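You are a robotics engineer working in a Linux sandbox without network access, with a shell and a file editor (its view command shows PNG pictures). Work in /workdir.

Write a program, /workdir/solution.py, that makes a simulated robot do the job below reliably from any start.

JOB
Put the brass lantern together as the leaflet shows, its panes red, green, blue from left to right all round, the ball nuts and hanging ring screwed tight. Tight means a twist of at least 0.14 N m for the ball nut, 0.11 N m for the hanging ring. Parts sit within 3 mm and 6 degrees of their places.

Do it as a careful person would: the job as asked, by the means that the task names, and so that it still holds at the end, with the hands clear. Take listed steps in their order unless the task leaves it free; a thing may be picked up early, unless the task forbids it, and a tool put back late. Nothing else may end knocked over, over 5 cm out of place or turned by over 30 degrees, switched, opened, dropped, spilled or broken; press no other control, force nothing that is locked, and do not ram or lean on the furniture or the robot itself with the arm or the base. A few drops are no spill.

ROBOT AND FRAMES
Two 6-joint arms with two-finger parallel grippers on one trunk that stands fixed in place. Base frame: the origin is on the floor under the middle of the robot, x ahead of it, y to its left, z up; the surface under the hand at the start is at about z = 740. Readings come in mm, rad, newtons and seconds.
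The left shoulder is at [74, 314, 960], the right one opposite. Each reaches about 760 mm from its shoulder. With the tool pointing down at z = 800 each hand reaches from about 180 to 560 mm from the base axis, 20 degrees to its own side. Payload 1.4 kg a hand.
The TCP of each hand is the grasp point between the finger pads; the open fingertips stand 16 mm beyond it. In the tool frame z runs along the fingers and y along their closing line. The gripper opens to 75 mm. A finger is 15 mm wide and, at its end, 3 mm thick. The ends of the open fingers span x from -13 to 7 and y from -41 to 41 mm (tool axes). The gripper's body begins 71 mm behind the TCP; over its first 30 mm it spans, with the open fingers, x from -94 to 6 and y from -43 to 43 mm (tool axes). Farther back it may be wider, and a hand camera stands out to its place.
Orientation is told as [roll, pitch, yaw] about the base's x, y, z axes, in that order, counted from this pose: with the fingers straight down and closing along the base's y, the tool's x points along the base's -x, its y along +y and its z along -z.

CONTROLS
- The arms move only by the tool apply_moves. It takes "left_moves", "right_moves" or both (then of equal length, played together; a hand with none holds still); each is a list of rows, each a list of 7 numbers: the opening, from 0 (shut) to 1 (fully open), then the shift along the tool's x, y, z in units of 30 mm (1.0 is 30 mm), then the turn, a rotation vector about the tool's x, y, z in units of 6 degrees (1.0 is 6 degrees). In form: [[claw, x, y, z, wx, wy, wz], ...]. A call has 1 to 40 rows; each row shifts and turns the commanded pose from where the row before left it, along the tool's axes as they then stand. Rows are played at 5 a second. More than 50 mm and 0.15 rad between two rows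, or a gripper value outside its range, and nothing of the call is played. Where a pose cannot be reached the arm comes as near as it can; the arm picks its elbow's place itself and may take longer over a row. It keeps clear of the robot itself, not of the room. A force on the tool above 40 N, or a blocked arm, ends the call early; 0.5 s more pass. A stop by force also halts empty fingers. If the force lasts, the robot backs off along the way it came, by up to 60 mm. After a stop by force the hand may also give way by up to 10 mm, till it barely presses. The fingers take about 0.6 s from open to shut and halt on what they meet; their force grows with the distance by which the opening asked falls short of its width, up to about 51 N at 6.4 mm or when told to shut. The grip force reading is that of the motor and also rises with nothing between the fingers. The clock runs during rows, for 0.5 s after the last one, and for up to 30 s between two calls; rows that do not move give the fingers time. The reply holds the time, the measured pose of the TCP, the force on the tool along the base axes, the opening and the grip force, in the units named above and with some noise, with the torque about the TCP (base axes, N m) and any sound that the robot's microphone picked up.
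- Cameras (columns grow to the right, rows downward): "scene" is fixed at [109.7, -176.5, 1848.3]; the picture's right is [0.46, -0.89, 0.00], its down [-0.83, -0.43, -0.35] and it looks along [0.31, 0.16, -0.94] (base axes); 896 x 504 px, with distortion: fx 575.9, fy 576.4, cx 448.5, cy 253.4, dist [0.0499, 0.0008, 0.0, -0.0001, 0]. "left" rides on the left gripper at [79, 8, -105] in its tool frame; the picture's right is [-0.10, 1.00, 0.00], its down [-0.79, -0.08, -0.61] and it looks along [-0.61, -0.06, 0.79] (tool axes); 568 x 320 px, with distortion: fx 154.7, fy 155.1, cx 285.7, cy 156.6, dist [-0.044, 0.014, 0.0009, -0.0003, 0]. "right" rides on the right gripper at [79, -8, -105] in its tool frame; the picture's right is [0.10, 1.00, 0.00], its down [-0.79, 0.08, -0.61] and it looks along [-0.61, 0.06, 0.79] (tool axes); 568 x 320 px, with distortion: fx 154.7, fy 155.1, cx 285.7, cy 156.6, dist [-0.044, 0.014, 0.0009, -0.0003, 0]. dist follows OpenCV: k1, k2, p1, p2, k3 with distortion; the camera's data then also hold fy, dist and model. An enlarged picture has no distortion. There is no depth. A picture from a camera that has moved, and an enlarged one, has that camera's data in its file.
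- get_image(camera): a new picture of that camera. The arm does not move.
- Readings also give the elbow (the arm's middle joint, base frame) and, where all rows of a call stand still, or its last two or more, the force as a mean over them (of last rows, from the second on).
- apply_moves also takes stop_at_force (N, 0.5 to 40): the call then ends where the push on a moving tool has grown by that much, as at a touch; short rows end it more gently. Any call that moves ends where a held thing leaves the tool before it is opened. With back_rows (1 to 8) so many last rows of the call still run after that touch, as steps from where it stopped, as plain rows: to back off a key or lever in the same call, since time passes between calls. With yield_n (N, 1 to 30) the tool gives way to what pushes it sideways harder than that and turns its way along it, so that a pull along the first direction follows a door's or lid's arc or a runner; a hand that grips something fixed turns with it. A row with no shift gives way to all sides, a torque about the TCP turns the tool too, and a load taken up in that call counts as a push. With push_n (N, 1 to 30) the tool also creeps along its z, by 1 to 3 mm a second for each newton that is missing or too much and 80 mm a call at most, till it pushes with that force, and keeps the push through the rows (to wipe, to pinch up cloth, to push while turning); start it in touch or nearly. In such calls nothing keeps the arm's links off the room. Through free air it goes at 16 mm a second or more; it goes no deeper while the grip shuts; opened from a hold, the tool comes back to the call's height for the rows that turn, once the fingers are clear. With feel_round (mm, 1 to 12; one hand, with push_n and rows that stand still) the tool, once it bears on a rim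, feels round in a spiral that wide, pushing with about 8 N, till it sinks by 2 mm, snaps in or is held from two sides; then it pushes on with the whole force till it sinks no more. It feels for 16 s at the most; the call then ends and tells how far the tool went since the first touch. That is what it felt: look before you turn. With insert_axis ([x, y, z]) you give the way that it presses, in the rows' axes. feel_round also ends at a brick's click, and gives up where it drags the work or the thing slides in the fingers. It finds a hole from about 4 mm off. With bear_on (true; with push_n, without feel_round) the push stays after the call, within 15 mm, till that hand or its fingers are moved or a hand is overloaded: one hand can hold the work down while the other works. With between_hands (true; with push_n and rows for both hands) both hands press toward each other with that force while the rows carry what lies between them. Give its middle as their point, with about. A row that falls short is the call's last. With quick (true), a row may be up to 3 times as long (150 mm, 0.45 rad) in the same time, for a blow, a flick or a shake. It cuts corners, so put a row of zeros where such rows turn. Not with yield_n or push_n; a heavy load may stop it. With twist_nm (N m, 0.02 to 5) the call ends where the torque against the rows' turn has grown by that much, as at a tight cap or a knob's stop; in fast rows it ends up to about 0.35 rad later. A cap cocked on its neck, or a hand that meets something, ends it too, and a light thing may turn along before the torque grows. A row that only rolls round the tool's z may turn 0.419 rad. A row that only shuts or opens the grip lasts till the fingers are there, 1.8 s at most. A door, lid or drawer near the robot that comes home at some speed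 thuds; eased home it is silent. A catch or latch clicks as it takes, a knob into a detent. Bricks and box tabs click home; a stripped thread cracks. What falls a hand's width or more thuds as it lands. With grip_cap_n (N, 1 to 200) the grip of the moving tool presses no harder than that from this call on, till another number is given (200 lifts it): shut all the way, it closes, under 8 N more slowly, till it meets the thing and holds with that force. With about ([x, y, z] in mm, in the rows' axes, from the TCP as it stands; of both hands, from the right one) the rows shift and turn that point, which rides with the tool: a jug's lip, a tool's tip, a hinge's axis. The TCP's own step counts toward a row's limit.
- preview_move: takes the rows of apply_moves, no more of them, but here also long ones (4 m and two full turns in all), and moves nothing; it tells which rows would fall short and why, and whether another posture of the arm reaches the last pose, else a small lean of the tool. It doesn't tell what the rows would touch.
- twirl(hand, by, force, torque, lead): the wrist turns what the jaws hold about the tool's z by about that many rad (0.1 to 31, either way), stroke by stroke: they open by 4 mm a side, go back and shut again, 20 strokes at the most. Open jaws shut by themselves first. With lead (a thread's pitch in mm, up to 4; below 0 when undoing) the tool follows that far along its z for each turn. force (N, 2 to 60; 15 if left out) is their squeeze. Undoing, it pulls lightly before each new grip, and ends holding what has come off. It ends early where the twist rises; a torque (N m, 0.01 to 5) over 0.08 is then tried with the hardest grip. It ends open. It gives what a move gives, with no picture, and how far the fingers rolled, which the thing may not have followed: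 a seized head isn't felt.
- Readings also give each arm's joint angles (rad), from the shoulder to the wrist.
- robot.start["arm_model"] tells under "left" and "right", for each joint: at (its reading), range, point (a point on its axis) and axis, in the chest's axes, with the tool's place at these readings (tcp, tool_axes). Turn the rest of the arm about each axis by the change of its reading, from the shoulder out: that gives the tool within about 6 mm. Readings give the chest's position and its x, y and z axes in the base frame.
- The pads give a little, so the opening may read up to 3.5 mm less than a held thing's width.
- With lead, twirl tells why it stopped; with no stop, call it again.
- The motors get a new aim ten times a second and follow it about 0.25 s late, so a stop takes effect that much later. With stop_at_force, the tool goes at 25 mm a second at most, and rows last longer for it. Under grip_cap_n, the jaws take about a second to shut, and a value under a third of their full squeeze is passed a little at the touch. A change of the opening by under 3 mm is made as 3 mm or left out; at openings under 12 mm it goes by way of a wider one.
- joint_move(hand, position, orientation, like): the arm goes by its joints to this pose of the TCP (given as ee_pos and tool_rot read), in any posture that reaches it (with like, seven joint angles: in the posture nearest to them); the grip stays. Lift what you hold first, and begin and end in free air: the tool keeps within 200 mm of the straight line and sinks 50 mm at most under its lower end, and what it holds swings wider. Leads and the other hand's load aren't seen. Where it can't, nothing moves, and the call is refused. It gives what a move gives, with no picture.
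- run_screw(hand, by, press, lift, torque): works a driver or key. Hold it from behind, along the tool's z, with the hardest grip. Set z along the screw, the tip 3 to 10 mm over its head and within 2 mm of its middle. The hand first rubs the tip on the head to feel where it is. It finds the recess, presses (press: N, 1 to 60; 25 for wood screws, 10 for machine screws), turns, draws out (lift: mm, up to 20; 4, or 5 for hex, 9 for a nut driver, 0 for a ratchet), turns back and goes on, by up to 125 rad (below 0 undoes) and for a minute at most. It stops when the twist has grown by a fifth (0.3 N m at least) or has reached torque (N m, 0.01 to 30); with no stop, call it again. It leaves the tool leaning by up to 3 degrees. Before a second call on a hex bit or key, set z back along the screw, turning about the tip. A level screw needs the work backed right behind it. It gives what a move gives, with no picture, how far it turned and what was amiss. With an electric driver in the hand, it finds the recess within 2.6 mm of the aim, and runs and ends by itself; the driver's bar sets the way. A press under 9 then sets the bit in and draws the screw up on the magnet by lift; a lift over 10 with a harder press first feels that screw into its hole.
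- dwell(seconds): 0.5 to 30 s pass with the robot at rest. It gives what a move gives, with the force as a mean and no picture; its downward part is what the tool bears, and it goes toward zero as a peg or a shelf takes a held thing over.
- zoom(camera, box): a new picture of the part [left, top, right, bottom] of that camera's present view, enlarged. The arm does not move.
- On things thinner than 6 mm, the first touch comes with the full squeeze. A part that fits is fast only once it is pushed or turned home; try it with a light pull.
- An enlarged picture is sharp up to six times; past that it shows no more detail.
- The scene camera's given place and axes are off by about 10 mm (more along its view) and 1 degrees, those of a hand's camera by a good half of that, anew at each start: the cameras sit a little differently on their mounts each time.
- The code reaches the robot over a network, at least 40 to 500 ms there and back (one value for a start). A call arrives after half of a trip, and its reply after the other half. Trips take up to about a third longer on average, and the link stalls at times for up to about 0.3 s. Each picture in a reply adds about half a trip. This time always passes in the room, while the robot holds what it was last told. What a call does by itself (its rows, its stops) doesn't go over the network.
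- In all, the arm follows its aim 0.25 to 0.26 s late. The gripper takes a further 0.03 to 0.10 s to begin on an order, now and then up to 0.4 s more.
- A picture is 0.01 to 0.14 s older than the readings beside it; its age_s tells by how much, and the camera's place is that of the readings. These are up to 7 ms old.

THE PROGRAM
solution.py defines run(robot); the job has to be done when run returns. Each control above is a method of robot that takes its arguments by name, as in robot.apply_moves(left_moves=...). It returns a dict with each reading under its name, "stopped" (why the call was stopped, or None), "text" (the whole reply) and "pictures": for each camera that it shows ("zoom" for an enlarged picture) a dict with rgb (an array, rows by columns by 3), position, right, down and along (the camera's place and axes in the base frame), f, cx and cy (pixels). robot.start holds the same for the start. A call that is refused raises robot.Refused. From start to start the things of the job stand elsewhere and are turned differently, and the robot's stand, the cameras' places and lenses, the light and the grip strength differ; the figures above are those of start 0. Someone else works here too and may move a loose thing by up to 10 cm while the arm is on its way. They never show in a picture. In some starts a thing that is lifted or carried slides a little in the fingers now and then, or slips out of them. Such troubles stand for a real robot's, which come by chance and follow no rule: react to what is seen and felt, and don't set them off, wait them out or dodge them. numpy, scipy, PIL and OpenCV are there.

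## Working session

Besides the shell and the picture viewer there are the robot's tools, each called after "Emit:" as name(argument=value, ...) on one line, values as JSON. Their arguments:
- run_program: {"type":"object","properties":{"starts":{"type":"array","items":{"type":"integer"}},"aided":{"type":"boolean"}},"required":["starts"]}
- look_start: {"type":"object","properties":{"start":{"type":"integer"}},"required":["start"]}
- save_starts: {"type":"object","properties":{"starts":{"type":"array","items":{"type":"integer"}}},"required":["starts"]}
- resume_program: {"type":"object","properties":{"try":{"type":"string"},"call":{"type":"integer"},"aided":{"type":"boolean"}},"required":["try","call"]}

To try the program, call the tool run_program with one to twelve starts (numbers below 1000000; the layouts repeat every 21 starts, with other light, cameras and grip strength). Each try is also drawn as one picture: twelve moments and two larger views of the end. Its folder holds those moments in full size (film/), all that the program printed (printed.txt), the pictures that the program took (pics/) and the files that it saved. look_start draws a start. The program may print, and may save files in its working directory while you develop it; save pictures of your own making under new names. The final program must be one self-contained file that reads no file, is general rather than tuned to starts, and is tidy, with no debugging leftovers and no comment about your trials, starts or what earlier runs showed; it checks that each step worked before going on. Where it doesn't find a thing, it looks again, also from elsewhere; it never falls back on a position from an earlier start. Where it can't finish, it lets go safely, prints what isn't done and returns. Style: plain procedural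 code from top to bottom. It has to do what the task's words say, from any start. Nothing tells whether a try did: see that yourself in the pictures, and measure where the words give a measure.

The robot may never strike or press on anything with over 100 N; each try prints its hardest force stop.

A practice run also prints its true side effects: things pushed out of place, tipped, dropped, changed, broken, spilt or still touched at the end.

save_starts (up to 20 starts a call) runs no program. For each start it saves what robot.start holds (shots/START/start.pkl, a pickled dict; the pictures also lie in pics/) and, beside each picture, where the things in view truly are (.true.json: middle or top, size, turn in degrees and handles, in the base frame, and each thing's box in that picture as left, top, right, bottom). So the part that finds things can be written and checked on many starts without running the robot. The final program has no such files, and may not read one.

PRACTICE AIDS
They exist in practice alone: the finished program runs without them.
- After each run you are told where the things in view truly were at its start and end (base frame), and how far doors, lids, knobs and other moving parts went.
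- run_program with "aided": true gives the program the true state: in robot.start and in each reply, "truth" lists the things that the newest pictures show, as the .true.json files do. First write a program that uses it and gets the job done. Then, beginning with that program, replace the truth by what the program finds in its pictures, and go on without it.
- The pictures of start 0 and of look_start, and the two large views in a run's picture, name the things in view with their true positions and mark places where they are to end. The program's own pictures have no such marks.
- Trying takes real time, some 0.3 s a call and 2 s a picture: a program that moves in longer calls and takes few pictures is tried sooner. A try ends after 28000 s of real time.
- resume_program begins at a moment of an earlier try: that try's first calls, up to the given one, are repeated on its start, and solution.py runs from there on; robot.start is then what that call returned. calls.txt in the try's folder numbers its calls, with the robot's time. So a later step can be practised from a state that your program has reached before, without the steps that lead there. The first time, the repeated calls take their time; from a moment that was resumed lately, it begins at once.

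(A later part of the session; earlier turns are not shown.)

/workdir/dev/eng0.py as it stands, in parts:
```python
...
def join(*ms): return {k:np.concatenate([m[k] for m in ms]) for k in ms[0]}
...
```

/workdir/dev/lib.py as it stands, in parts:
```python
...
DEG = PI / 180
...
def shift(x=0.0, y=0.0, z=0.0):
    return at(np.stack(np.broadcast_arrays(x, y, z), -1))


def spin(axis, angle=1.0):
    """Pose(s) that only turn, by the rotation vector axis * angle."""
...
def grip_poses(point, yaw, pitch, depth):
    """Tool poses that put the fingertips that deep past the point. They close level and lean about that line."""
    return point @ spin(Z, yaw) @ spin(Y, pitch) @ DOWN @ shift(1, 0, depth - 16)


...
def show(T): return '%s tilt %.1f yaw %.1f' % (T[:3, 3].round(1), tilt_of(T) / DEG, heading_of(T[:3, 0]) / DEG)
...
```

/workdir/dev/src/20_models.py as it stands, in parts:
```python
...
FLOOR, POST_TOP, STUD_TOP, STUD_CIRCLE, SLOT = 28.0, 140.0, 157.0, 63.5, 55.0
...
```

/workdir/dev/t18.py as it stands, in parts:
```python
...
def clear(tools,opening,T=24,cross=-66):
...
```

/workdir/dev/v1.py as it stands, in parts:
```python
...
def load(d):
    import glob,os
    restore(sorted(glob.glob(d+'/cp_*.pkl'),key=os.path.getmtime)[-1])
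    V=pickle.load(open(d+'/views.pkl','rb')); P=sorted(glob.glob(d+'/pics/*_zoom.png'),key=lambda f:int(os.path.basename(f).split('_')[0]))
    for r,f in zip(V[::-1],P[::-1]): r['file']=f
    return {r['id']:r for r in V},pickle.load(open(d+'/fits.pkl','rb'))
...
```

```bash
cd /workdir/runs; cut -c1-200 014_start2/printed.txt | head -120; ls 014_start2 | head -30
```

```text
[60 142s r130 c23] grasp right frame True gap 24.2 sc [0.59 0.59] moved [ 0.2 -1.4  0.   0.3 -0.1 -0.2] pitch 40
[74 170s r154 c25] failed: sight_frame right from follow_frame
[78 176s r161 c26] pulled [-242.    0.    0.] [ 359.  -106.7  740. ] tilt 0.0 yaw 66.5
[88 197s r175 c27] grasp right frame True gap 24.0 sc [0.67 0.66] moved [0.3 2.5 0.9 0.6 0.2 0.5] pitch 18
[94 211s r187 c28] pulled [-74.   0.   0.] [ 338.8 -100.9  740. ] tilt 0.0 yaw 71.9
[103 230s r200 c28] grasp left frame True gap 24.0 sc [0.65 0.65] moved [ 0.4  0.7 -1.4  0.3 -0.2  0.1] pitch 40
[109 249s r215 c30] pulled [-54. 211.   0.] [320.1 115.9 740. ] tilt 0.0 yaw 44.2
[118 268s r227 c30] grasp right frame True gap 24.0 sc [0.65 0.65] moved [-4.7 -1.3  0.3  0.3 -0.1 -0.4] pitch 58
[124 282s r237 c31] pulled [-35.  -6.   0.] [311.5 102.6 740. ] tilt 0.0 yaw 36.4
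[134 301s r250 c32] grasp left frame True gap 24.2 sc [0.67 0.66] moved [ 2.7 -2.6 -0.8 -0.   0.  -0.5] pitch 29
[140 313s r259 c33] pulled [-26.   7.   0.] [302.6 114.4 740. ] tilt 0.0 yaw 47.7
[158 362s r296 c38] checkpoint ready
left [-0.91  0.77 -0.04  4.34 -1.39 -0.54] [ 9.56  1.82 -4.75] [ 3.26 -3.27  2.77]
right [ 0.58  0.21  0.28 -2.76 -0.78 -0.48] [-9.56 -1.82  2.07] [ 2.5  -4.54  7.58]
[158 362s r296 c38] checkpoint 1cup
[161 367s r299 c38] located cup [ 453.5 -212.6  748.3] tilt 1.3 yaw -2.3 sc 0.60
[169 382s r310 c38] grasp right cup True gap 31.5 sc [0.61 0.62] moved [-1.3  0.8  1.3  0.2  0.   0. ] pitch 16
[170 384s r311 c38] failed: lift right from pick_for
[173 387s r314 c38] located cup [ 451.  -211.7  748.2] tilt 1.4 yaw 3.4 sc 0.61
[179 400s r325 c38] grasp right cup True gap 32.2 sc [0.61 0.63] moved [ 0.4 -1.3  1.6  0.3 -0.2  0. ] pitch 16
[189 417s r346 c39] steer cup 136 grip change [-4.2 -0.8 -3.5 -0.9  4.  -0. ] 
       185 [-4.2 -0.6 -5.3 -1.1  4.3  0. ] [0.68 0.7  0.55 0.5 ] frame [-0.8  0.4  1.1  0.3 -0.   0.1]
       188 [-1.3  0.3  0.5 -0.1  0.4  0. ] [0.68 0.7  0.55 0.54] frame [-0.3  0.6  1.1  0.2  0.   0.1]
[195 424s r355 c40] steer cup 50 grip change [-0.3 -1.2 -0.1 -1.7  0.1 -0. ] 
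       191 [-0.2  0.4  2.8 -0.7 -0.2  0.1] [0.65 0.68 0.52 0.49] frame [-0.2 -0.   0.5  0.2  0.1  0. ]
       194 [-0.8  0.3 -1.  -1.1  0.   0.1] [0.66 0.67 0.52 0.53] frame [ 0.7 -0.7  0.8  0.3  0.  -0.1]
[210 437s r376 c41] steer cup 11 grip change [ 0.3 -0.2  0.9 -2.6  0.5 -0. ] FAILED
       197 [ 1.2 -0.4  1.4 -2.5 -0.3  0.1] [0.62 0.64 0.35 0.55] frame [-0.  -0.4  0.4  0.2  0.1 -0.1]
       200 [-0.2  2.5  0.9 -0.9  0.8  0.2] [0.62 0.64 0.35 0.58] frame [ 0.7 -0.8  0.9  0.3  0.2 -0.1]
       203 [0.7 4.6 0.8 0.9 0.3 0.4] [0.62 0.64 0.   0.6 ] frame [ 1.3 -1.4  0.4  0.1  0.  -0.2]
       206 [ 1.7  4.6  1.   0.6 -0.7  0.6] [0.62 0.65 0.36 0.59] frame [ 1.7 -1.5  0.5  0.1 -0.1 -0.4]
       209 [ 2.2  5.2  1.2  0.7 -0.9  0.8] [0.62 0.65 0.37 0.59] frame [ 2.2 -2.1  0.3 -0.  -0.1 -0.4]
[210 437s r376 c41] failed: set_in right from install
[210 437s r376 c41] GAVE UP cup
Traceback (most recent call last):
  File "solution.py", line 1724, in install
    DEV['n'] += 1; checkpoint('%d%s' % (DEV['n'], part['kind'])); _install(part, seat)
                                                                  ~~~~~~~~^^^^^^^^^^^^
  File "solution.py", line 1498, in install
    raise RuntimeError('the %s could not be set in' % part['kind'])
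RuntimeError: the cup could not be set in
[215 456s r398 c42] checkpoint 2candle
[218 460s r402 c42] located candle [ 541.3 -211.3  748.8] tilt 0.9 yaw 2.1 sc 0.59
[225 473s r411 c42] grasp right candle True gap 35.0 sc [0.57 0.59] moved [-0.6  1.2  0.6  0.5  0.3 -0. ] pitch 23
[232 486s r426 c43] steer candle 134 grip change [-0.1  0.2 -0.1 -0.4  0.4 -0. ] 
       231 [ 0.4 -1.4 -0.3 -1.1  0.7 -0.1] [0.68 0.68 0.55 0.65] frame [-0.7  0.9  0.6  0.3  0.   0.1]
[241 496s r441 c44] steer candle 26 grip change [-0.2 -0.8  0.1 -0.6  0.2  0. ] 
       234 [-0.6 -0.9  1.2 -1.4  0.7 -0.1] [0.66 0.64 0.5  0.58] frame [-0.4  0.1  0.7  0.3  0.1  0. ]
       237 [-1.5  0.  -2.2 -0.5  0.1  0. ] [0.67 0.64 0.52 0.58] frame [ 0.7 -0.3  1.3  0.3  0.1 -0.1]
       240 [ 0.3  0.7 -0.2  0.1 -0.  -0.1] [0.67 0.63 0.49 0.58] frame [ 0.6 -0.2  1.   0.3  0.1 -0. ]
[242 499s r443 c44] enter True 135.7(-0.6 1.0 F-1) 136.5(-1.3 0.3 F1) 49.0(-0.8 0.3 F0) 134.3(0.1 -0.5 F0) 133.7(0.4 -1.4 F0) 25.8(0.3 0.7 F-1) 15.7(0.6 0.9 F1)
[243 501s r446 c44] lower True 15.7(0.6 0.9 F1) -3.0(1.8 -0.1 F1)
[247 505s r451 c44] NOT SEATED candle [ 2.2  0.4 -2.2 -0.8 -0.3 -0. ] [0.67 0.6 ]
[248 509s r454 c44] failed: set_in right from install
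[313 623s r554 c51] GAVE UP candle
Traceback (most recent call last):
  File "solution.py", line 1059, in locate
    find_parts([part])
    ~~~~~~~~~~^^^^^^^^
  File "solution.py", line 1032, in find_parts
    raise RuntimeError('not found: ' + ', '.join(part['kind'] for part in missing))
RuntimeError: not found: candle
[315 631s r559 c51] checkpoint 3pane
[318 635s r563 c51] located pane [541.4 252.1 742.2] tilt 3.6 yaw 87.0 sc 0.64
[325 646s r570 c51] grasp left pane True gap 4.2 sc [0.43 0.53] moved [ 5.   0.9  1.9 -1.1  0.9  1.9] pitch 10
[345 672s r611 c52] steer pane 116 grip change [ 7.5  4.9 -1.5  2.2  2.3 -5.4] FAILED
       332 [ 9.6 -1.8 12.7  1.2 -3.1 -0.9] [0.66 0.63 0.57 0.73] frame [-1.1 -0.8 -3.   0.2  0.2 -0. ]
       335 [-18.4   0.1  -2.5   0.2   4.4   0.9] [0.66 0.62 0.58 0.31] frame [-8.3  0.3 -2.9  0.2  1.5 -0.1]
       338 [-17.5   1.8  -8.6   0.1   2.8  -2.1] [0.65 0.62 0.62 0.31] frame [-5.4 -1.7 -2.1 -0.   0.9 -0.2]
       341 [ 20.7  -1.2 -10.9  -0.1  -1.9  -2.5] [0.67 0.62 0.54 0.31] frame [ 4.3 -3.4 -1.5 -0.4 -0.9 -0.3]
       344 [13.  -0.3 -1.3  0.1  1.3 -2.6] [0.66 0.62 0.52 0.34] frame [ 0.  -0.8 -0.4 -0.2  0.   0.1]
[345 672s r611 c52] failed: set_in left from install
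[345 672s r611 c52] GAVE UP pane
Traceback (most recent call last):
  File "solution.py", line 1724, in install
    DEV['n'] += 1; checkpoint('%d%s' % (DEV['n'], part['kind'])); _install(part, seat)
                                                                  ~~~~~~~~^^^^^^^^^^^^
  File "solution.py", line 1498, in install
    raise RuntimeError('the %s could not be set in' % part['kind'])
RuntimeError: the pane could not be set in
[350 688s r624 c53] checkpoint 4pane
[353 692s r628 c53] located pane [453.2 262.3 739.9] tilt 3.1 yaw 89.5 sc 0.56
[359 702s r636 c53] grasp left pane True gap 4.2 sc [0.59 0.55] moved [ 3.3  7.4  2.2  1.3 -0.9  0.3] pitch 5
[369 718s r657 c54] steer pane 116 grip change [ 1.1 -0.9  5.9  0.   2.3 -0.1] 
       365 [ 1.  -1.2  9.  -0.2  2.2  0. ] [0.68 0.68 0.62 0.7 ] frame [-0.9 -1.2 -0.7  0.1  0.2 -0.2]
       368 [-0.4 -0.1  0.5 -0.1  0.5 -0.3] [0.67 0.69 0.65 0.69] frame [-0.2 -1.  -0.7  0.2  0.1 -0.2]
[370 721s r660 c54] enter True 121.7(-0.0 0.3 F11) 118.6(-1.5 -0.5 F0) 116.5(-0.4 -0.1 F2) 104.2(-1.0 -0.3 F1)
[379 736s r678 c54] lower False 104.2(-1.0 -0.3 F1) 69.3(-1.0 -0.1 F1) 33.6(-0.3 -0.1 F-1) 1.8(-0.4 -0.1 F8) 1.1(-0.1 -0.5 F17) 2.1(-0.6 -0.2 F5) 1.4(-0.4 -0.1 F13) 2.5(-0.3 -0.5 F1) 1.8(-0.3 -0.2 F12
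[385 743s r688 c54] steer pane 116 grip change [-0.2  0.2  0.   0.1 -0.1 -0. ] 
       381 [-0.5 -0.8 -1.4 -0.1 -0.  -0.6] [0.67 0.68 0.63 0.69] frame [-0.4 -0.5 -0.7  0.2  0.2 -0.1]
       384 [-0.5 -0.5 -0.7 -0.  -0.  -0.1] [0.67 0.68 0.65 0.69] frame [ 0.2  0.2 -0.6  0.2  0.1  0.1]
[386 746s r690 c54] enter True 2.8(-0.4 -0.3 F0) 115.3(-0.5 -0.5 F-3) 105.2(-0.1 0.0 F0)
[395 760s r708 c54] lower False 105.2(-0.1 0.0 F0) 71.2(-1.2 -0.3 F0) 36.3(0.2 -0.5 F0) 2.2(-0.3 -0.8 F7) 1.2(-1.0 -0.9 F13) 2.4(-0.9 -0.7 F-0) 1.4(-1.0 -1.1 F12) 2.9(-0.8 -0.7 F-2) 1.6(-0.7 -1.0 F12)
[398 765s r715 c55] steer pane 116 grip change [-0.1  0.   0.1 -0.   0.1 -0. ] 
       397 [ 0.1 -0.1  0.7 -0.2  0.1 -0. ] [0.68 0.68 0.63 0.68] frame [-0.5 -0.5 -0.7  0.3  0.2 -0.1]
[399 768s r718 c55] enter True 2.7(-0.7 -0.7 F-2) 116.7(0.1 -0.1 F-3) 103.3(0.3 -0.2 F1)
[408 782s r736 c55] lower True 103.3(0.3 -0.2 F1) 67.9(0.2 -0.4 F1) 33.8(0.5 -0.5 F1) 2.1(0.8 -0.9 F10) 1.1(0.4 -0.9 F16) 2.1(-0.0 -1.3 F6) 1.3(0.5 -1.0 F16) 2.1(0.9 -1.1 F5) 1.4(-0.1 -1.1 F13) 2.3(0.
[412 785s r740 c55] NOT SEATED pane [-4.1  0.9 -0.1  0.9 -0.7 -1.3] [0.68 0.66]
[413 791s r743 c55] failed: set_in left from install
[478 896s r836 c60] GAVE UP pane
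Traceback (most recent call last):
  File "solution.py", line 1059, in locate
    find_parts([part])
    ~~~~~~~~~~^^^^^^^^
  File "solution.py", line 1032, in find_parts
    raise RuntimeError('not found: ' + ', '.join(part['kind'] for part in missing))
RuntimeError: not found: pane
[478 896s r836 c60] end
                                                                                                                                                                                                        
Traceback (most recent call last):
  File "solution.py", line 1756, in run
    assemble()
    ~~~~~~~~^^
  File "solution.py", line 1613, in assemble
    fit_panes()
    ~~~~~~~~~^^
calls.txt
cp_1cup.pkl
cp_2candle.pkl
cp_3pane.pkl
cp_4pane.pkl
cp_ready.pkl
film
film.png
fits.pkl
hang.txt
lag.pkl
pics
printed.txt
solution.py
views.pkl
```

```bash
cd /workdir; cat dev/v1.py; python3 - <<'E'
import json,glob
for s in range(20):
    fs=sorted(glob.glob(f'shots/{s}/pics/*scene.true.json'))
    if not fs: print(s,'none'); continue
    t=json.load(open(fs[0]))
    t=t if isinstance(t,list) else t.get('things',t)
    out=[]
    for x in t:
        if x['name'] in('hanging ring','ball nut'): out.append('%s %s t%s y%s sz%s'%(x['name'][:1],[round(v) for v in x['centre']],x.get('tilt'),x.get('yaw'),[round(v) for v in x['size']] if x['name'][0]=='h' else ''))
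    print(s,'; '.join(out))
E
```

```text
"""v1.py RUNDIR scale cols ids... : overlays of the fits that used these views"""
from lib import *
import pickle,sys
def load(d):
    import glob,os
    restore(sorted(glob.glob(d+'/cp_*.pkl'),key=os.path.getmtime)[-1])
    V=pickle.load(open(d+'/views.pkl','rb')); P=sorted(glob.glob(d+'/pics/*_zoom.png'),key=lambda f:int(os.path.basename(f).split('_')[0]))
    for r,f in zip(V[::-1],P[::-1]): r['file']=f
    return {r['id']:r for r in V},pickle.load(open(d+'/fits.pkl','rb'))
def models(f): return [joined(MODELS['frame'],*[moved(MODELS[k],s) for k,s in f['seats']]) if k=='lantern' else MODELS[k] for k in f['kinds']]
if __name__=='__main__':
    R,F=load('../runs/'+sys.argv[1]); ims=[]
    for i in sys.argv[4:]:
        raw=i.endswith('r'); i=int(i.rstrip('r')); v=replay(R[i]); f=[f for f in F if i in f['ids']]
        im=overlay(v,[] if raw or not f else list(zip(models(f[-1]),f[-1]['after'])),float(sys.argv[2])); cv2.putText(im,str(i),(5,20),0,.6,(0,255,255),2); ims.append(im)
    sheet(ims,int(sys.argv[3]))
0 b [450, 430, 762] t0 y-90.0 sz; b [364, 485, 750] t110 y-14.0 sz; b [538, 467, 759] t88 y164.0 sz; h [545, 516, 751] t90 y66.0 sz[39, 22, 52]
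1 b [450, 430, 762] t0 y-90.0 sz; b [470, 473, 759] t88 y-121.0 sz; b [575, 408, 759] t88 y-56.0 sz; h [581, 463, 751] t89 y-16.0 sz[39, 22, 52]
2 b [468, 341, 759] t88 y-87.0 sz; b [423, 367, 759] t84 y-90.0 sz; b [602, 335, 751] t88 y26.0 sz; h [569, 378, 755] t104 y145.0 sz[39, 22, 52]
3 b [424, 388, 759] t88 y-68.0 sz; b [484, 431, 759] t88 y-136.0 sz; b [541, 380, 759] t88 y137.0 sz; h [554, 462, 753] t111 y-146.0 sz[39, 22, 52]
4 b [480, 385, 759] t88 y-174.0 sz; b [410, 414, 754] t76 y-153.0 sz; b [581, 360, 754] t76 y5.0 sz; h [509, 435, 756] t103 y-9.0 sz[39, 22, 52]
5 b [450, 380, 762] t0 y-90.0 sz; b [410, 411, 754] t76 y-160.0 sz; b [525, 380, 762] t0 y-90.0 sz; h [525, 435, 774] t0 y-90.0 sz[39, 22, 52]
6 b [450, 380, 762] t0 y-90.0 sz; b [421, 423, 759] t88 y-46.0 sz; b [612, 329, 751] t88 y141.0 sz; h [547, 454, 756] t103 y84.0 sz[39, 22, 52]
7 b [386, 481, 751] t88 y-173.0 sz; b [418, 533, 759] t88 y-105.0 sz; b [632, 439, 751] t88 y-164.0 sz; h [525, 535, 774] t0 y-90.0 sz[39, 22, 52]
8 b [450, 430, 762] t0 y-90.0 sz; b [443, 475, 759] t88 y-69.0 sz; b [565, 425, 759] t86 y-104.0 sz; h [529, 515, 752] t116 y178.0 sz[39, 22, 52]
9 b [404, 385, 750] t110 y30.0 sz; b [473, 497, 759] t88 y-90.0 sz; b [590, 397, 751] t124 y-1.0 sz; h [552, 485, 756] t103 y26.0 sz[39, 22, 52]
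10 b [487, 342, 759] t88 y17.0 sz; b [500, 385, 762] t0 y-90.0 sz; b [575, 330, 762] t0 y-90.0 sz; h [554, 366, 756] t103 y17.0 sz[39, 22, 52]
11 b [371, 369, 750] t110 y-66.0 sz; b [457, 424, 751] t125 y96.0 sz; b [535, 356, 759] t88 y-106.0 sz; h [548, 415, 751] t90 y61.0 sz[39, 22, 52]
12 b [450, 280, 762] t0 y-90.0 sz; b [450, 335, 762] t0 y-90.0 sz; b [587, 261, 752] t81 y-64.0 sz; h [540, 339, 756] t103 y-7.0 sz[39, 22, 52]
13 b [472, 433, 759] t88 y-105.0 sz; b [463, 496, 759] t88 y-45.0 sz; b [525, 430, 762] t0 y-90.0 sz; h [565, 481, 755] t102 y144.0 sz[39, 22, 52]
14 b [397, 336, 750] t111 y179.0 sz; b [450, 385, 762] t0 y-90.0 sz; b [606, 363, 751] t88 y11.0 sz; h [567, 425, 749] t93 y-69.0 sz[39, 22, 52]
15 b [450, 330, 762] t0 y-90.0 sz; b [450, 385, 762] t0 y-90.0 sz; b [546, 320, 759] t88 y155.0 sz; h [534, 410, 752] t116 y-172.0 sz[39, 22, 52]
16 b [471, 389, 759] t88 y-171.0 sz; b [466, 457, 759] t88 y-18.0 sz; b [525, 380, 762] t0 y-90.0 sz; h [563, 420, 754] t99 y-78.0 sz[39, 22, 52]
17 b [450, 380, 762] t0 y-90.0 sz; b [499, 393, 759] t88 y-128.0 sz; b [558, 371, 759] t88 y149.0 sz; h [546, 470, 749] t96 y91.0 sz[39, 22, 52]
18 b [450, 430, 762] t0 y-90.0 sz; b [412, 486, 754] t76 y-165.0 sz; b [525, 430, 762] t0 y-90.0 sz; h [541, 466, 756] t103 y-5.0 sz[39, 22, 52]
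19 b [409, 317, 754] t76 y133.0 sz; b [393, 341, 751] t88 y-166.0 sz; b [469, 284, 759] t88 y-157.0 sz; h [525, 335, 774] t0 y-90.0 sz[39, 22, 52]
```

```bash
cd /workdir/dev; rm -f /tmp/a.png; python3 v1.py 014_start2 1 3 318 321 332 333 335 336 353 356 365; ls -la /tmp/a.png
```

```text
-rw-r--r-- 1 agent agent 2544596 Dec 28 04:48 /tmp/a.png
```

View /tmp/a.png

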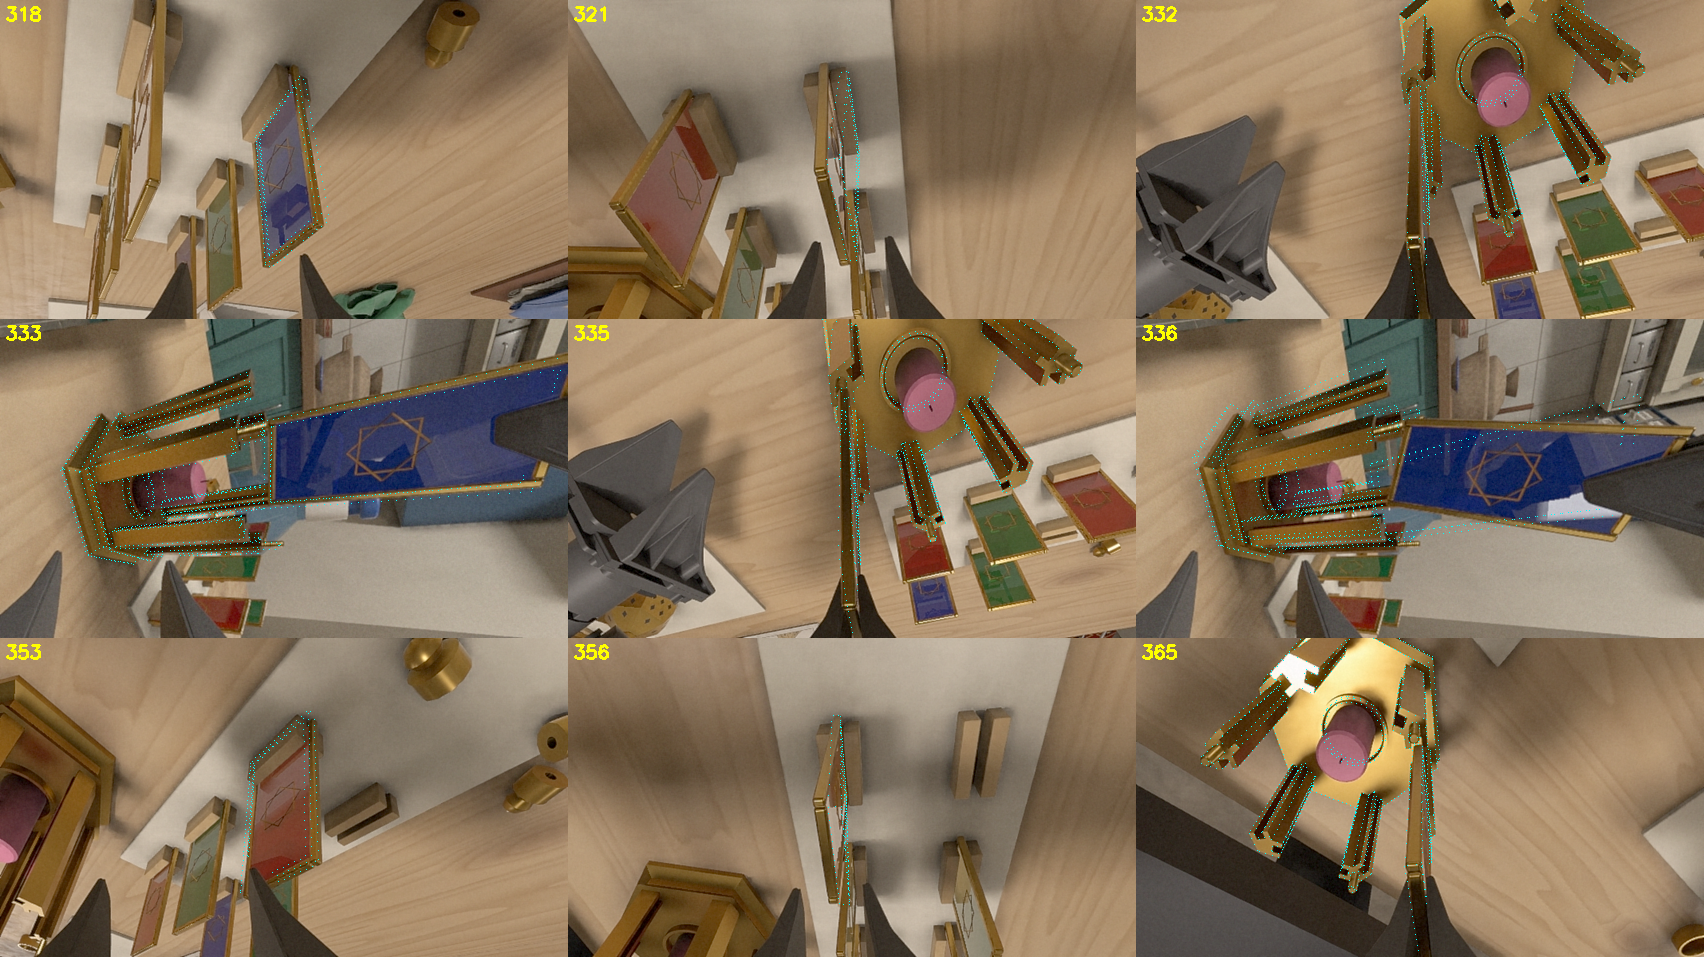

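```bash
cd /workdir/dev; cat t18.py; cat shift_to_edges.txt; cat mock.py; cat e9.py
```

```text
from lib import *
# post sample points: tops and edges
jaw = apply(SIDES[0], [(61.1, -21.15, 0), (58, -21.15, 0), (52, -21.15, 0), (49, -21.15, 0)])
sec = np.vstack([[70.55,0,0], jaw, [56.6,0,0], jaw[::-1]*(1,-1,1),[70.55,0,0]])
sec = np.vstack([np.linspace(a,b,5) for a,b in zip(sec,sec[1:])]+[[(63,0,0)]])
P=np.vstack([apply(c,sec+Z*z) for c in CORNERS for z in (140,134,126,116,104,90)]+[apply(s,[(3*np.cos(a),3*np.sin(a),z) for a in around(8) for z in (145,150,156)]) for s in STUDS])
def clear(tools,opening,T=24,cross=-66):
    p=apply(inv(tools),P); x,y,z=p[...,0],abs(p[...,1]),p[...,2]; h=opening/2
    reach=np.interp(z,FINGER[:,0],FINGER[:,1]); th=np.interp(z,FINGER[:,0],FINGER[:,2])*T/24
    def d(*c):
        c=np.stack(c); return norm(np.maximum(c,0),axis=0)+np.minimum(c.max(0),0)
    f=d(np.maximum(x-7.5,(reach-x)*.7),np.maximum(h-y,y-h-th),np.maximum(z-16,-66-z))
    b=d(np.maximum(x-6,-94-x),y-43,np.maximum(z-cross,-92-z))
    m=d(np.hypot(x+44,y)-29,z+90)
    r=d(np.hypot(z+123,y)-5,np.maximum(x-90,-20-x))
    c=np.sqrt((x-85)**2+(y-8)**2+(z+118)**2)-19
    return np.stack([f,b,m,r,c],-1).min(-2)
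data=[(0,-.2,17),(0,-.35,28),(0,-.5,45),(30,-.2,39),(30,-.35,21),(30,-.5,27),(60,-.2,16),(60,-.35,32),(60,-.5,45),(90,-.2,37),(90,-.35,21),(90,-.5,27),(15,-.2,35),(15,-.35,28),(15,-.5,46)]
hs=np.arange(60,-10,-1.)
if __name__=='__main__':
  for T in (22,24,26,28):
    out=[]
    for hd,p,h in data:
        c=clear(shift(z=FLOOR+hs)@grip_poses(shift(z=20),(hd+180)*DEG,p,4),45,T)
        k=(c.min(1)<0).argmax(); out.append('%d/%d%s'%(hs[k] if c.min()<0 else -99,h,'fbmrc'[c[k].argmin()]))
    print(T,' '.join(out))
def shift_to_edges(view, model, pose, blinds, reach):
    """The shift across the line of sight, up to reach, that lays most of the model's edges on the picture's."""
    camera = view['camera']
    local = (inv(camera) @ pose)[:3, 3]
    width = int(1.5 * reach * view['lens'][0, 0] / norm(local)) + 3
    faces = apply(inv(camera), np.concatenate([apply(pose, model['faces']), view['blinds'], *blinds]))
    _, pushes, _, weights = edge_samples(view, camera, model, pose, faces, width)
    if len(pushes) < 10:
        return np.zeros(3)
    x, y = combos(*[np.linspace(-reach, reach, 41)] * 2)
    shifts = np.c_[x, y] @ camera[:3, :2].T
    columns = np.clip((pushes @ shifts.T).round().astype(int) + width, 0, 2 * width)
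    votes = np.take_along_axis(cv2.GaussianBlur(weights, (9, 1), 1.5), columns, 1).sum(0)
    return shifts[(votes * (1 - 0.1 * (np.hypot(x, y) / reach) ** 2)).argmax()]


"""planning-only dry run: ideal arm with errors, vision replaced by the truth"""
import sys,json,glob,pickle,time,traceback
import lib
from lib import *
class Bot:
    def __init__(s,start):
        s.start=start; s.r={k:v for k,v in start.items() if k not in('pictures','arm_model')}; s.r.update(text='',stopped=None); s.pose={}
    def apply_moves(s,left_moves=None,right_moves=None,**o):
        for h,m in (('left',left_moves),('right',right_moves)):
            if m:
                job['readings']=s.r; T=read_pose(h)
                for row in m:
                    assert norm(row[1:4])*30<=50 and norm(row[4:])*6*DEG<=(.45 if o.get('quick') else .15),row
                    T=T@twist(np.array(row[1:])*np.repeat([30,6*DEG],3))
                s.r=dict(s.r); s.r[h+'_ee_pos']=T[:3,3]; s.r[h+'_tool_rot']=Rotation.from_matrix((T@inv(DOWN))[:3,:3]).as_euler('xyz')
                s.r[h+'_grip_width']=(m[-1][0]*75 or W['w']) if W['w']>0 or abs(m[-1][0]*75+W['w']-8)>.1 else -W['w']; s.r[h+'_moment']=[0,0,.35]; s.r['t']+=len(m)*.2+.7
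        return s.r
    def twirl(s,**o): return s.r
W={'w':0}
def truth(n):
    T={}
    for f in glob.glob(f'../shots/{n}/pics/*.true.json'):
        d=json.load(open(f)); d=d if isinstance(d,list) else d['things']
        for t in d: T[(t['name'],tuple(t['centre']))]=t
    return list(T.values())
def fake_fit(views,bodies,*a,**k):
    for b in bodies:b['score']=.6;b['scores']=[.6,.6]
_grasp=lib.grasp
def grasp(hand,part,grip,width,views):
    if part['kind']=='pane' and abs(grip[2,1])>.01: log('skew%.0f'%(grip[2,1]/DEG))
    W['w']=width; r=_grasp(hand,part,grip,width,views)
    if not r: log('GRASP-FAIL',part['kind'])
    return r
LOG=[]
def log(*a): LOG.append(' '.join(str(x) for x in a))
def wrap(name):
    f=getattr(lib,name)
    def g(*a,**k):
        r=f(*a,**k)
        if r is False or (r is None and name in('bring_over','plan')): log(name+'-FAIL',a[0],W.get('kind'))
        elif name in('stand_up',): log('up%.0f'%(tilt_of(a[1]['pose'])/DEG))
        elif name=='pull_frame': log('pull',job['frame']['pose'][:2,3].round())
        return r
    setattr(lib,name,g)
for n in('stand_up','take_viewpoint','bring_over','pull_frame','plan'): wrap(n)
def match(views,part,*a,**k):
    P=part['pose']
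    if 0.05<tilt_of(P)<0.6 and P[2,3]<748 : P=shift(*P[:2,3],TABLE)@spin(Z,heading_of(P[:3,0]))
    return P,.8
lib.fit=fake_fit; lib.snap=lambda *a:{}; lib.others_masked=lambda v,p:v; lib.match=match; lib.grasp=grasp
lib.sight_frame=lambda h,c:lib.take_viewpoint(h,middle_of(job['frame']),280,unit(shoulder(h)[:3,3]-middle_of(job['frame']))+Z*.6,.6)
_inst=lib.install
def inst(part,seat):
    W['kind']=part['kind']; log('|'+part['kind'][:2])
    try:_inst(part,seat)
    except RuntimeError as e:
        log('ERROR',e,middle_of(part).round()); part['seat']=seat
        for h in SIDE: arms[h]['part']=None
lib.install=inst
def dry(n,seed):
    rnd=np.random.default_rng(seed+100*n); st=pickle.load(open(f'../shots/{n}/start.pkl','rb')); job.clear(); LOG.clear()
    set_up(Bot(st)); t0=time.time()
    for h in SIDE: arms[h]['errors']=rnd.normal(size=18)*ERROR_SIZES*.4; arms[h]['errors'][3]=rnd.choice([-4.5,-2,2,4.5])*DEG
    T=truth(n); cols=['red','green','red','blue','green','blue']; inv_={v:k for k,v in NAMES.items()}
    T.sort(key=lambda t:(t['name']!='lantern frame',t['centre'][0],t['centre'][1]))
    for t in T:
        k=inv_.get(t['name'])
        if not k: continue
        R=spin(Z,rnd.uniform(0,2*PI))@spin(Y,t['tilt']*DEG)@spin(Z,PI/2) if t['tilt']>3 else spin(Z,t['yaw']*DEG)
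        P=at(t['centre'])@R@shift(z=-HEIGHT[k]/2)
        if k=='frame': job['frame']['pose']=on_table(*t['centre'][:2],t['yaw']*DEG); job['parts'].append(job['frame'])
        else: job['parts'].append(dict(kind=k,colour=cols.pop(0) if k=='pane' else 'brass',pose=P))
    try:
        job['room']=[]
        for h in SIDE: park(h)
        map_room(); fetch_frame(); assemble()
    except Exception: log(traceback.format_exc()[-600:])
    print(n,'q4',[round(arms[h]['errors'][3]/DEG) for h in SIDE],' '.join(LOG),'sim %.0f cpu %.0f'%(job['readings']['t'],time.time()-t0),flush=True)
if __name__=='__main__':
    for n in sys.argv[2:]: dry(int(n),int(sys.argv[1]))
def tr(name, near):
    ts = [t for t in DEV['truth'] if t['name'] == NAMES[name]]
    t = min(ts, key=lambda t: norm(np.array(t['centre']) - near)) if ts else {}
    return {k: t.get(k) for k in ('centre', 'yaw', 'tilt')}
def screw(hand, part, seat, place):
    checkpoint('screw'); say('sweep', np.degrees(sweep(hand, place, 5)))
    first, span = sweep(hand, place, 5); span = min(span - 0.1, 3.5); first -= 0.05
    yaw = heading_of((inv(place) @ tool_pose(hand) @ DOWN)[:3, 0]); yaw = first - (first - yaw) % (2 * PI); h = height_over(hand, place); W = WIDTH[part['kind']]
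    squeeze = 15; tight = 0
    for stroke in range(16):
        if stroke or yaw < first - 1:
            set_fingers(hand, W + 9); roll(hand, place, (yaw, first), (h, h)); yaw = first
            settle(hand, place @ shift(z=h + 19) @ spin(Z, yaw) @ DOWN)
            base, found = measure(hand, part, place @ shift(z=h), (place @ shift(z=h))[:3, 3]); place = base['pose'] @ seat
            e = six(inv(place) @ found['pose']); job['frame']['pose'] = base['pose']
            say('stroke', stroke, 'nut', e.round(2), np.array(found['scores']), 'tool', six(inv(place @ shift(z=h + 19) @ spin(Z, yaw) @ DOWN) @ tool_pose(hand)).round(1), 'frame', show(base['pose']), tr('nut', place[:3, 3]), tr('frame', place[:3, 3]))
            if stroke > 1 and abs(h - e[2]) < 0.25 and h < 1: tight += 1; squeeze = (15, 15, 30, 60, 60)[tight]
            if tight == 4: break
            h = e[2]
            set_fingers(hand, 0, grip_cap_n=squeeze)
        out = []
        marks = np.linspace(yaw, first - span, 6 if h < 1.6 or stroke < 2 else 2)
        for a, b in zip(marks, marks[1:]):
            roll(hand, place, (a, b), (h - 1.5, h - 1.5)); r = job['readings']
            lag = six(inv(goal_pose(hand)) @ tool_pose(hand))
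            out.append('M%.2f F%s lag%s' % (r[hand + '_moment'][2], np.round(r[hand + '_wrist_force']).astype(int).tolist(), lag[[0, 1, 2, 5]].round(1).tolist()))
        yaw = marks[-1]; say('  sq', squeeze, r[hand + '_finger_force'], gap(hand), ' | '.join(out))
def run(robot):
    try:
        restore('/workdir/runs/010_start5/cp_2nut.pkl', robot)
        install_next('nut', STUDS[0] @ shift(z=POST_TOP + 8))
    finally:
        say('end'); save_views()
```

```bash
cd /workdir/dev; cat > t24.py <<'E'
from t18 import *
hs=np.array([2,6,12,20,30,45,60.])
def best(name,mk,opening,P):
    res=[]
    for p in P:
        T=shift(z=FLOOR+hs)@mk(*p); c=clear(T,opening); res.append((c.min(),p,c.min(1).round(1),'fbmrc'[c.min(0).argmin()]))
    res.sort(key=lambda r:-r[0]); print(name)
    for r in res[:8]: print('  %.1f'%r[0],np.round(r[1],2),r[2],r[3])
import itertools
for depth in (5,7,10):
  best('inner depth %d'%depth,lambda y,p,o:grip_poses(shift(z=24),y*DEG,p,depth)@shift(o),31.7,list(itertools.product(range(0,120,5),np.arange(-.8,.5,.05),[0])))
best('wall',lambda y,p,s:spin(Z,y*DEG)@grip_poses(shift(0,21.1*s,24),0,p,5),3,list(itertools.product(range(0,120,5),np.arange(-.8,.5,.05),[1])))
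best('wall open',lambda y,p,s:spin(Z,y*DEG)@grip_poses(shift(0,21.1*s,24),0,p,5),8,list(itertools.product(range(0,120,5),np.arange(-.8,.5,.05),[1])))
best('closed',lambda y,p,s:spin(Z,y*DEG)@grip_poses(shift(0,0,24),0,p,5),0,list(itertools.product(range(0,120,5),np.arange(-.8,.5,.05),[1])))
for y in (0,60):
  for p in (-.15,-.2,-.25,-.3,-.35,-.4):
    print(y,p,clear(shift(z=FLOOR+hs)@grip_poses(shift(z=24),y*DEG,p,6)@shift(1),31.7).min(1).round(1))
E
python3 t24.py
```

```text
inner depth 5
  1.6 [60.   -0.25  0.  ] [ 1.6  3.   3.   5.2  8.5 14.  20.5] b
  -0.2 [60.  -0.2  0. ] [-0.2  3.   3.   4.3  8.  13.2 19.5] b
  -0.2 [60.   -0.15  0.  ] [-0.2  0.7  3.   3.5  7.2 12.4 18.4] b
  -0.2 [ 0.   -0.45  0.  ] [-0.2 -0.2 -0.2  1.4  3.   7.4 14.4] b
  -0.2 [ 0.  -0.4  0. ] [-0.2 -0.2 -0.2  1.5  3.   8.5 15.8] b
  -0.2 [ 0.   -0.35  0.  ] [-0.2 -0.2 -0.2  2.   3.3 10.2 17.3] b
  -0.2 [60.  -0.4  0. ] [-0.2 -0.2 -0.2  1.5  3.   8.5 15.8] b
  -0.2 [60.   -0.45  0.  ] [-0.2 -0.2 -0.2  1.4  3.   7.4 14.4] b
inner depth 7
  -0.2 [60.   -0.25  0.  ] [-0.2  3.   3.   4.5  8.1 13.2 19.7] b
  -0.2 [60.  -0.2  0. ] [-0.2  1.   3.   3.6  7.3 12.4 18.5] b
  -0.2 [ 0.  -0.5  0. ] [-0.2 -0.2 -0.2  0.   3.   6.3 12.6] b
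  -0.2 [ 0.   -0.45  0.  ] [-0.2 -0.2 -0.2 -0.1  3.   6.7 13.8] b
  -0.2 [ 0.  -0.4  0. ] [-0.2 -0.2 -0.2 -0.   3.   7.9 15.3] b
  -0.2 [ 0.   -0.35  0.  ] [-0.2 -0.2 -0.2  0.2  3.3  9.7 16.8] b
  -0.2 [60.  -0.4  0. ] [-0.2 -0.2 -0.2 -0.   3.   7.9 15.3] b
  -0.2 [60.  -0.5  0. ] [-0.2 -0.2 -0.2  0.   3.   6.3 12.6] b
inner depth 10
  -0.2 [60.   -0.25  0.  ] [-0.2  0.4  3.   3.3  7.  12.  18.1] b
  -0.2 [ 0.  -0.5  0. ] [-0.2 -0.2 -0.2 -0.2  3.   5.2 11.7] b
  -0.2 [ 0.   -0.45  0.  ] [-0.2 -0.2 -0.2 -0.2  3.   5.6 13. ] b
  -0.2 [ 0.  -0.4  0. ] [-0.2 -0.2 -0.2 -0.2  3.   6.9 14.5] b
  -0.2 [60.  -0.4  0. ] [-0.2 -0.2 -0.2 -0.2  3.   6.9 14.5] b
  -0.2 [60.  -0.5  0. ] [-0.2 -0.2 -0.2 -0.2  3.   5.2 11.7] b
  -0.2 [60.   -0.45  0.  ] [-0.2 -0.2 -0.2 -0.2  3.   5.6 13. ] b
  -0.2 [60.   -0.35  0.  ] [-0.2 -0.2 -0.2 -0.2  3.3  8.9 16.1] b
wall
  -5.9 [90.   -0.45  1.  ] [-5.9 -5.2 -1.5  2.   4.8 11.4 17.9] b
  -5.9 [30.   -0.45  1.  ] [-5.9 -4.1 -3.6  0.1  4.8 11.4 17.9] b
  -6.4 [85.  -0.5  1. ] [-5.7 -6.4 -3.6  0.3  3.6 10.8 17.9] b
  -6.4 [25.  -0.5  1. ] [-5.7 -6.4 -3.8 -0.8  3.6 10.8 17.9] b
  -6.7 [100.   -0.4   1. ] [-6.7 -5.2 -2.9 -0.1  2.7  8.5 14.4] b
  -6.7 [40.  -0.4  1. ] [-6.7 -5.2 -3.6 -0.1  2.7  8.5 14.4] b
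  -7.3 [35.  -0.4  1. ] [-7.3 -3.8 -3.8  0.6  5.6 11.5 17.3] f
  -7.3 [95.  -0.4  1. ] [-7.3 -5.3 -5.3  2.1  5.6 11.5 17.3] f
wall open
  -5.4 [35.  -0.4  1. ] [-5.4 -3.8 -3.8  0.6  5.6 11.5 17.3] f
  -5.4 [95.  -0.4  1. ] [-5.4 -4.5 -3.7  2.1  5.6 11.5 17.3] f
  -5.9 [90.   -0.45  1.  ] [-5.9 -5.2 -1.5  2.   4.8 11.4 17.1] b
  -5.9 [30.   -0.45  1.  ] [-5.9 -4.1 -3.6  0.1  4.8 11.4 17.1] b
  -6.4 [85.  -0.5  1. ] [-5.7 -6.4 -3.6  0.3  3.6 10.8 15.6] b
  -6.4 [25.  -0.5  1. ] [-5.7 -6.4 -3.8 -0.8  3.6 10.8 15.6] b
  -6.7 [100.   -0.4   1. ] [-6.7 -5.2 -2.9 -0.1  2.7  8.5 14.3] b
  -6.7 [40.  -0.4  1. ] [-6.7 -5.2 -3.6 -0.1  2.7  8.5 14.3] b
closed
  -0.2 [ 0.   -0.45  1.  ] [-0.2 -0.2 -0.2  1.4  9.1 13.3 25.1] b
  -0.2 [60.   -0.45  1.  ] [-0.2 -0.2 -0.2  1.4  9.1 20.5 26.8] b
  -0.2 [60.  -0.4  1. ] [-0.2 -0.2 -0.2  1.5 10.4 23.6 29.4] b
  -1.4 [90.  -0.4  1. ] [-1.4  0.5  2.8  6.  11.5 17.8 23.8] f
  -1.4 [30.  -0.4  1. ] [-1.4  0.5  2.8  6.  11.5 17.8 23.8] f
  -1.7 [60.  -0.5  1. ] [-1.7 -0.2 -0.2  1.5  8.3 16.7 23.5] b
  -1.7 [ 0.  -0.5  1. ] [-1.7 -0.2 -0.2  1.5  8.3 13.2 24.4] b
  -2.1 [ 0.  -0.4  1. ] [-2.1 -1.6 -0.2  1.5  9.1 13.5 26.1] f
0 -0.15 [-11.  -11.9  -5.9   2.    6.9  12.1  18.1]
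0 -0.2 [-11.9  -8.   -2.1   4.    7.6  12.8  19.2]
0 -0.25 [-7.9 -4.   1.8  4.8  7.6 13.4 19.5]
0 -0.3 [-3.6 -0.2 -0.   2.8  4.8 11.2 17.9]
0 -0.35 [-0.2 -0.2 -0.2  0.9  3.   9.3 16.4]
0 -0.4 [-0.2 -0.2 -0.2  0.7  3.   7.7 14.9]
60 -0.15 [-1.1 -0.2  3.   3.2  6.9 12.1 18.1]
60 -0.2 [-0.2  2.   3.   4.   7.6 12.8 19.2]
60 -0.25 [ 0.6  2.2  3.   4.8  7.6 13.4 19.5]
60 -0.3 [-0.2 -0.2 -0.   2.8  4.8 11.2 17.9]
60 -0.35 [-0.2 -0.2 -0.2  0.9  3.   9.3 16.4]
60 -0.4 [-0.2 -0.2 -0.2  0.7  3.   7.7 14.9]
```

```bash
cd /workdir/runs; sed -n 55,100p 014_start2/calls.txt | cut -c1-170; ls 014_start2/pics | sed 's/^[0-9]*_//' | sort | uniq -c; cd ../dev; python3 - <<'E'
from v1 import *
R,F=load('../runs/014_start2')
for f in F:
    if f['kinds']==['frame'] and 55<f['ids'][0]<142: print(f['by'],f['ids'],show(f['before'][0]['pose']),'->',show(f['after'][0]),np.round(f['scores'],2))
E
```

```text
55 135.5 s apply_moves
56 136.5 s apply_moves
57 137.6 s apply_moves
58 138.6 s apply_moves
59 140.4 s apply_moves
60 141.6 s apply_moves
61 149.8 s apply_moves
62 151.8 s apply_moves
63 153.0 s apply_moves
64 155.2 s apply_moves
65 157.9 s apply_moves
66 158.2 s zoom
67 161.0 s apply_moves
68 161.3 s zoom
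69 164.1 s apply_moves
70 164.4 s zoom
71 167.1 s apply_moves
72 167.4 s zoom
73 169.6 s apply_moves
74 169.9 s zoom
75 173.5 s apply_moves
76 173.8 s zoom
77 176.2 s apply_moves
78 176.5 s zoom
79 181.3 s apply_moves
80 182.3 s apply_moves
81 188.3 s apply_moves
82 188.6 s zoom
83 190.4 s apply_moves
84 191.5 s apply_moves
85 192.5 s apply_moves
86 193.5 s apply_moves
87 195.3 s apply_moves
88 197.1 s apply_moves
89 200.7 s apply_moves
90 204.1 s apply_moves
91 205.3 s apply_moves
92 207.3 s apply_moves
93 210.6 s apply_moves
94 210.9 s zoom
95 216.4 s apply_moves
96 217.7 s apply_moves
97 223.0 s apply_moves
98 223.3 s zoom
99 225.2 s apply_moves
100 226.2 s apply_moves
      1 left.json
      1 left.png
      1 right.json
      1 right.png
      1 scene.json
      1 scene.png
    172 zoom.json
    172 zoom.png
match_frame [66] [ 343.7 -101.4  738.6] tilt 2.8 yaw 39.1 -> [ 337.9 -100.9  739.3] tilt 0.8 yaw 38.2 [0.36]
match_frame [66] [ 294.1 -121.3  737.7] tilt 0.5 yaw 9.2 -> [ 290.1 -125.1  739.4] tilt 1.0 yaw 11.2 [0.25]
match_frame [66] [340.3 -70.8 738.8] tilt 2.5 yaw 50.6 -> [342.2 -75.7 737.5] tilt 4.3 yaw 49.6 [0.32]
match_frame [68] [347.1 -49.8 742.5] tilt 3.4 yaw 56.4 -> [349.1 -39.6 738.9] tilt 3.9 yaw 55.8 [0.31]
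match_frame [68] [315.5 -87.  740.6] tilt 3.0 yaw 12.4 -> [313.3 -85.5 741.3] tilt 2.1 yaw 12.4 [0.25]
match_frame [68] [341.2 -93.3 736.4] tilt 2.8 yaw 42.3 -> [339.7 -94.7 737.8] tilt 4.5 yaw 40.9 [0.33]
match_frame [70] [ 334.7 -105.8  737.5] tilt 2.1 yaw 38.7 -> [ 333.9 -107.6  740.2] tilt 1.2 yaw 37.5 [0.37]
match_frame [70] [337.7 -93.9 738.5] tilt 0.9 yaw 45.3 -> [336.7 -93.6 736.5] tilt 3.2 yaw 43.5 [0.33]
match_frame [70] [328.6 -72.3 733.2] tilt 2.4 yaw 24.0 -> [326.2 -75.6 734.9] tilt 4.3 yaw 22.9 [0.32]
match_frame [72] [339.4 -81.  738. ] tilt 1.9 yaw 45.5 -> [338.9 -80.9 735.8] tilt 0.4 yaw 44.6 [0.37]
match_frame [72] [345.  -57.1 732.7] tilt 1.5 yaw 28.6 -> [345.3 -56.6 732.8] tilt 1.3 yaw 31.1 [0.38]
match_frame [72] [343.9 -57.3 736.6] tilt 1.5 yaw 39.3 -> [342.8 -56.  733.5] tilt 1.6 yaw 37.6 [0.39]
match_frame [74] [345.6 -87.8 732.5] tilt 3.1 yaw 39.6 -> [342.4 -90.8 737. ] tilt 1.2 yaw 42.4 [0.31]
match_frame [74] [324.4 -82.7 737.1] tilt 0.2 yaw 24.7 -> [321.5 -84.1 735. ] tilt 3.0 yaw 24.9 [0.3]
match_frame [74] [334.  -81.8 735.2] tilt 1.1 yaw 53.2 -> [334.7 -81.1 734.1] tilt 2.5 yaw 53.2 [0.32]
match_frame [76] [ 358.6 -107.6  737.2] tilt 0.3 yaw 6.8 -> [ 358.2 -105.4  739.5] tilt 0.6 yaw 7.2 [0.67]
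match_frame [78] [ 358.6 -105.4  740. ] tilt 1.5 yaw 7.0 -> [ 357.2 -107.2  739. ] tilt 0.8 yaw 6.6 [0.68]
sight_frame [78] [ 358.9 -106.7  740. ] tilt 0.0 yaw 66.5 -> [ 357.9 -106.7  739.7] tilt 0.7 yaw 66.5 [0.69]
grasp [82] [ 359.  -106.7  740. ] tilt 0.0 yaw 66.5 -> [ 356.8 -105.5  741. ] tilt 0.6 yaw 67.0 [0.67]
grasp [82] [ 356.8 -105.5  741. ] tilt 0.6 yaw 67.0 -> [ 356.8 -105.4  740.9] tilt 0.6 yaw 67.0 [0.66]
match_frame [94] [ 339.1 -100.9  741.2] tilt 0.4 yaw 72.3 -> [ 338.4 -100.4  740.8] tilt 0.5 yaw 71.9 [0.69]
sight_frame [94] [ 338.8 -101.   740. ] tilt 0.0 yaw 71.9 -> [ 338.4 -100.7  740.3] tilt 0.3 yaw 71.9 [0.69]
grasp [98] [ 338.8 -100.9  740. ] tilt 0.0 yaw 71.9 -> [ 338.2 -100.4  738.6] tilt 0.3 yaw 72.0 [0.65]
grasp [98] [ 338.2 -100.4  738.6] tilt 0.3 yaw 72.0 -> [ 338.3 -100.3  738.6] tilt 0.3 yaw 72.0 [0.65]
match_frame [109] [317.5 114.8 740.5] tilt 0.8 yaw 44.0 -> [317.6 115.4 741. ] tilt 0.6 yaw 44.0 [0.66]
sight_frame [109] [320.1 115.9 740. ] tilt 0.0 yaw 44.1 -> [319.5 116.1 740.5] tilt 0.4 yaw 44.2 [0.66]
grasp [113] [320.1 115.9 740. ] tilt 0.0 yaw 44.2 -> [317.6 111.7 740.3] tilt 0.3 yaw 43.8 [0.65]
grasp [113] [317.6 111.7 740.3] tilt 0.3 yaw 43.8 -> [317.6 111.6 740.3] tilt 0.3 yaw 43.8 [0.65]
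match_frame [124] [312.5 104.5 737.3] tilt 0.6 yaw 36.9 -> [312.  103.  739.6] tilt 0.2 yaw 36.4 [0.66]
sight_frame [124] [311.5 102.6 740. ] tilt 0.0 yaw 36.4 -> [311.7 102.9 739.8] tilt 0.2 yaw 36.4 [0.66]
grasp [128] [311.5 102.6 740. ] tilt 0.0 yaw 36.4 -> [315.1 102.2 739.3] tilt 0.1 yaw 35.9 [0.67]
grasp [128] [315.1 102.2 739.3] tilt 0.1 yaw 35.9 -> [315.2 102.1 739.2] tilt 0.0 yaw 35.9 [0.66]
match_frame [140] [303.1 114.2 739.2] tilt 0.2 yaw 47.8 -> [302.3 114.4 739.7] tilt 0.1 yaw 47.7 [0.69]
sight_frame [140] [302.6 114.3 740. ] tilt 0.0 yaw 47.7 -> [302.5 114.4 739.9] tilt 0.1 yaw 47.7 [0.69]
```

```bash
cd /workdir/dev; python3 - <<'E'
from v1 import *
R,F=load('../runs/014_start0')
print([ (f['by'],f['ids'],f['kinds']) for f in F if f['ids'][0]>897][:14])
print([ (f['by'],f['ids']) for f in F if f['kinds']==['nut']])
E
rm -f /tmp/a.png; python3 v1.py 014_start0 1 3 900 903 917 920 929 932 517 520 733
```

```text
[('locate', [900], ['ring']), ('grasp', [903], ['ring']), ('grasp', [903, 900], ['ring']), ('locate', [917], ['ring']), ('grasp', [920], ['ring']), ('grasp', [920, 917], ['ring']), ('locate', [929], ['ring']), ('grasp', [932], ['ring']), ('grasp', [932, 929], ['ring']), ('locate', [937], ['ring']), ('grasp', [940], ['ring']), ('grasp', [940, 937], ['ring']), ('locate', [945], ['ring']), ('grasp', [948], ['ring'])]
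[('survey', [46, 48, 50]), ('survey', [46, 48, 50]), ('survey', [66, 68]), ('locate', [517]), ('grasp', [520]), ('grasp', [520, 517]), ('locate', [536]), ('locate', [538]), ('grasp', [541]), ('grasp', [541, 538]), ('locate', [556]), ('grasp', [559]), ('grasp', [559, 556]), ('locate', [643]), ('grasp', [646]), ('grasp', [646, 643]), ('locate', [733]), ('grasp', [736]), ('locate', [739]), ('grasp', [742]), ('grasp', [742, 739]), ('locate', [755]), ('grasp', [758]), ('grasp', [758, 755]), ('locate', [773]), ('grasp', [776]), ('grasp', [776, 773])]
```

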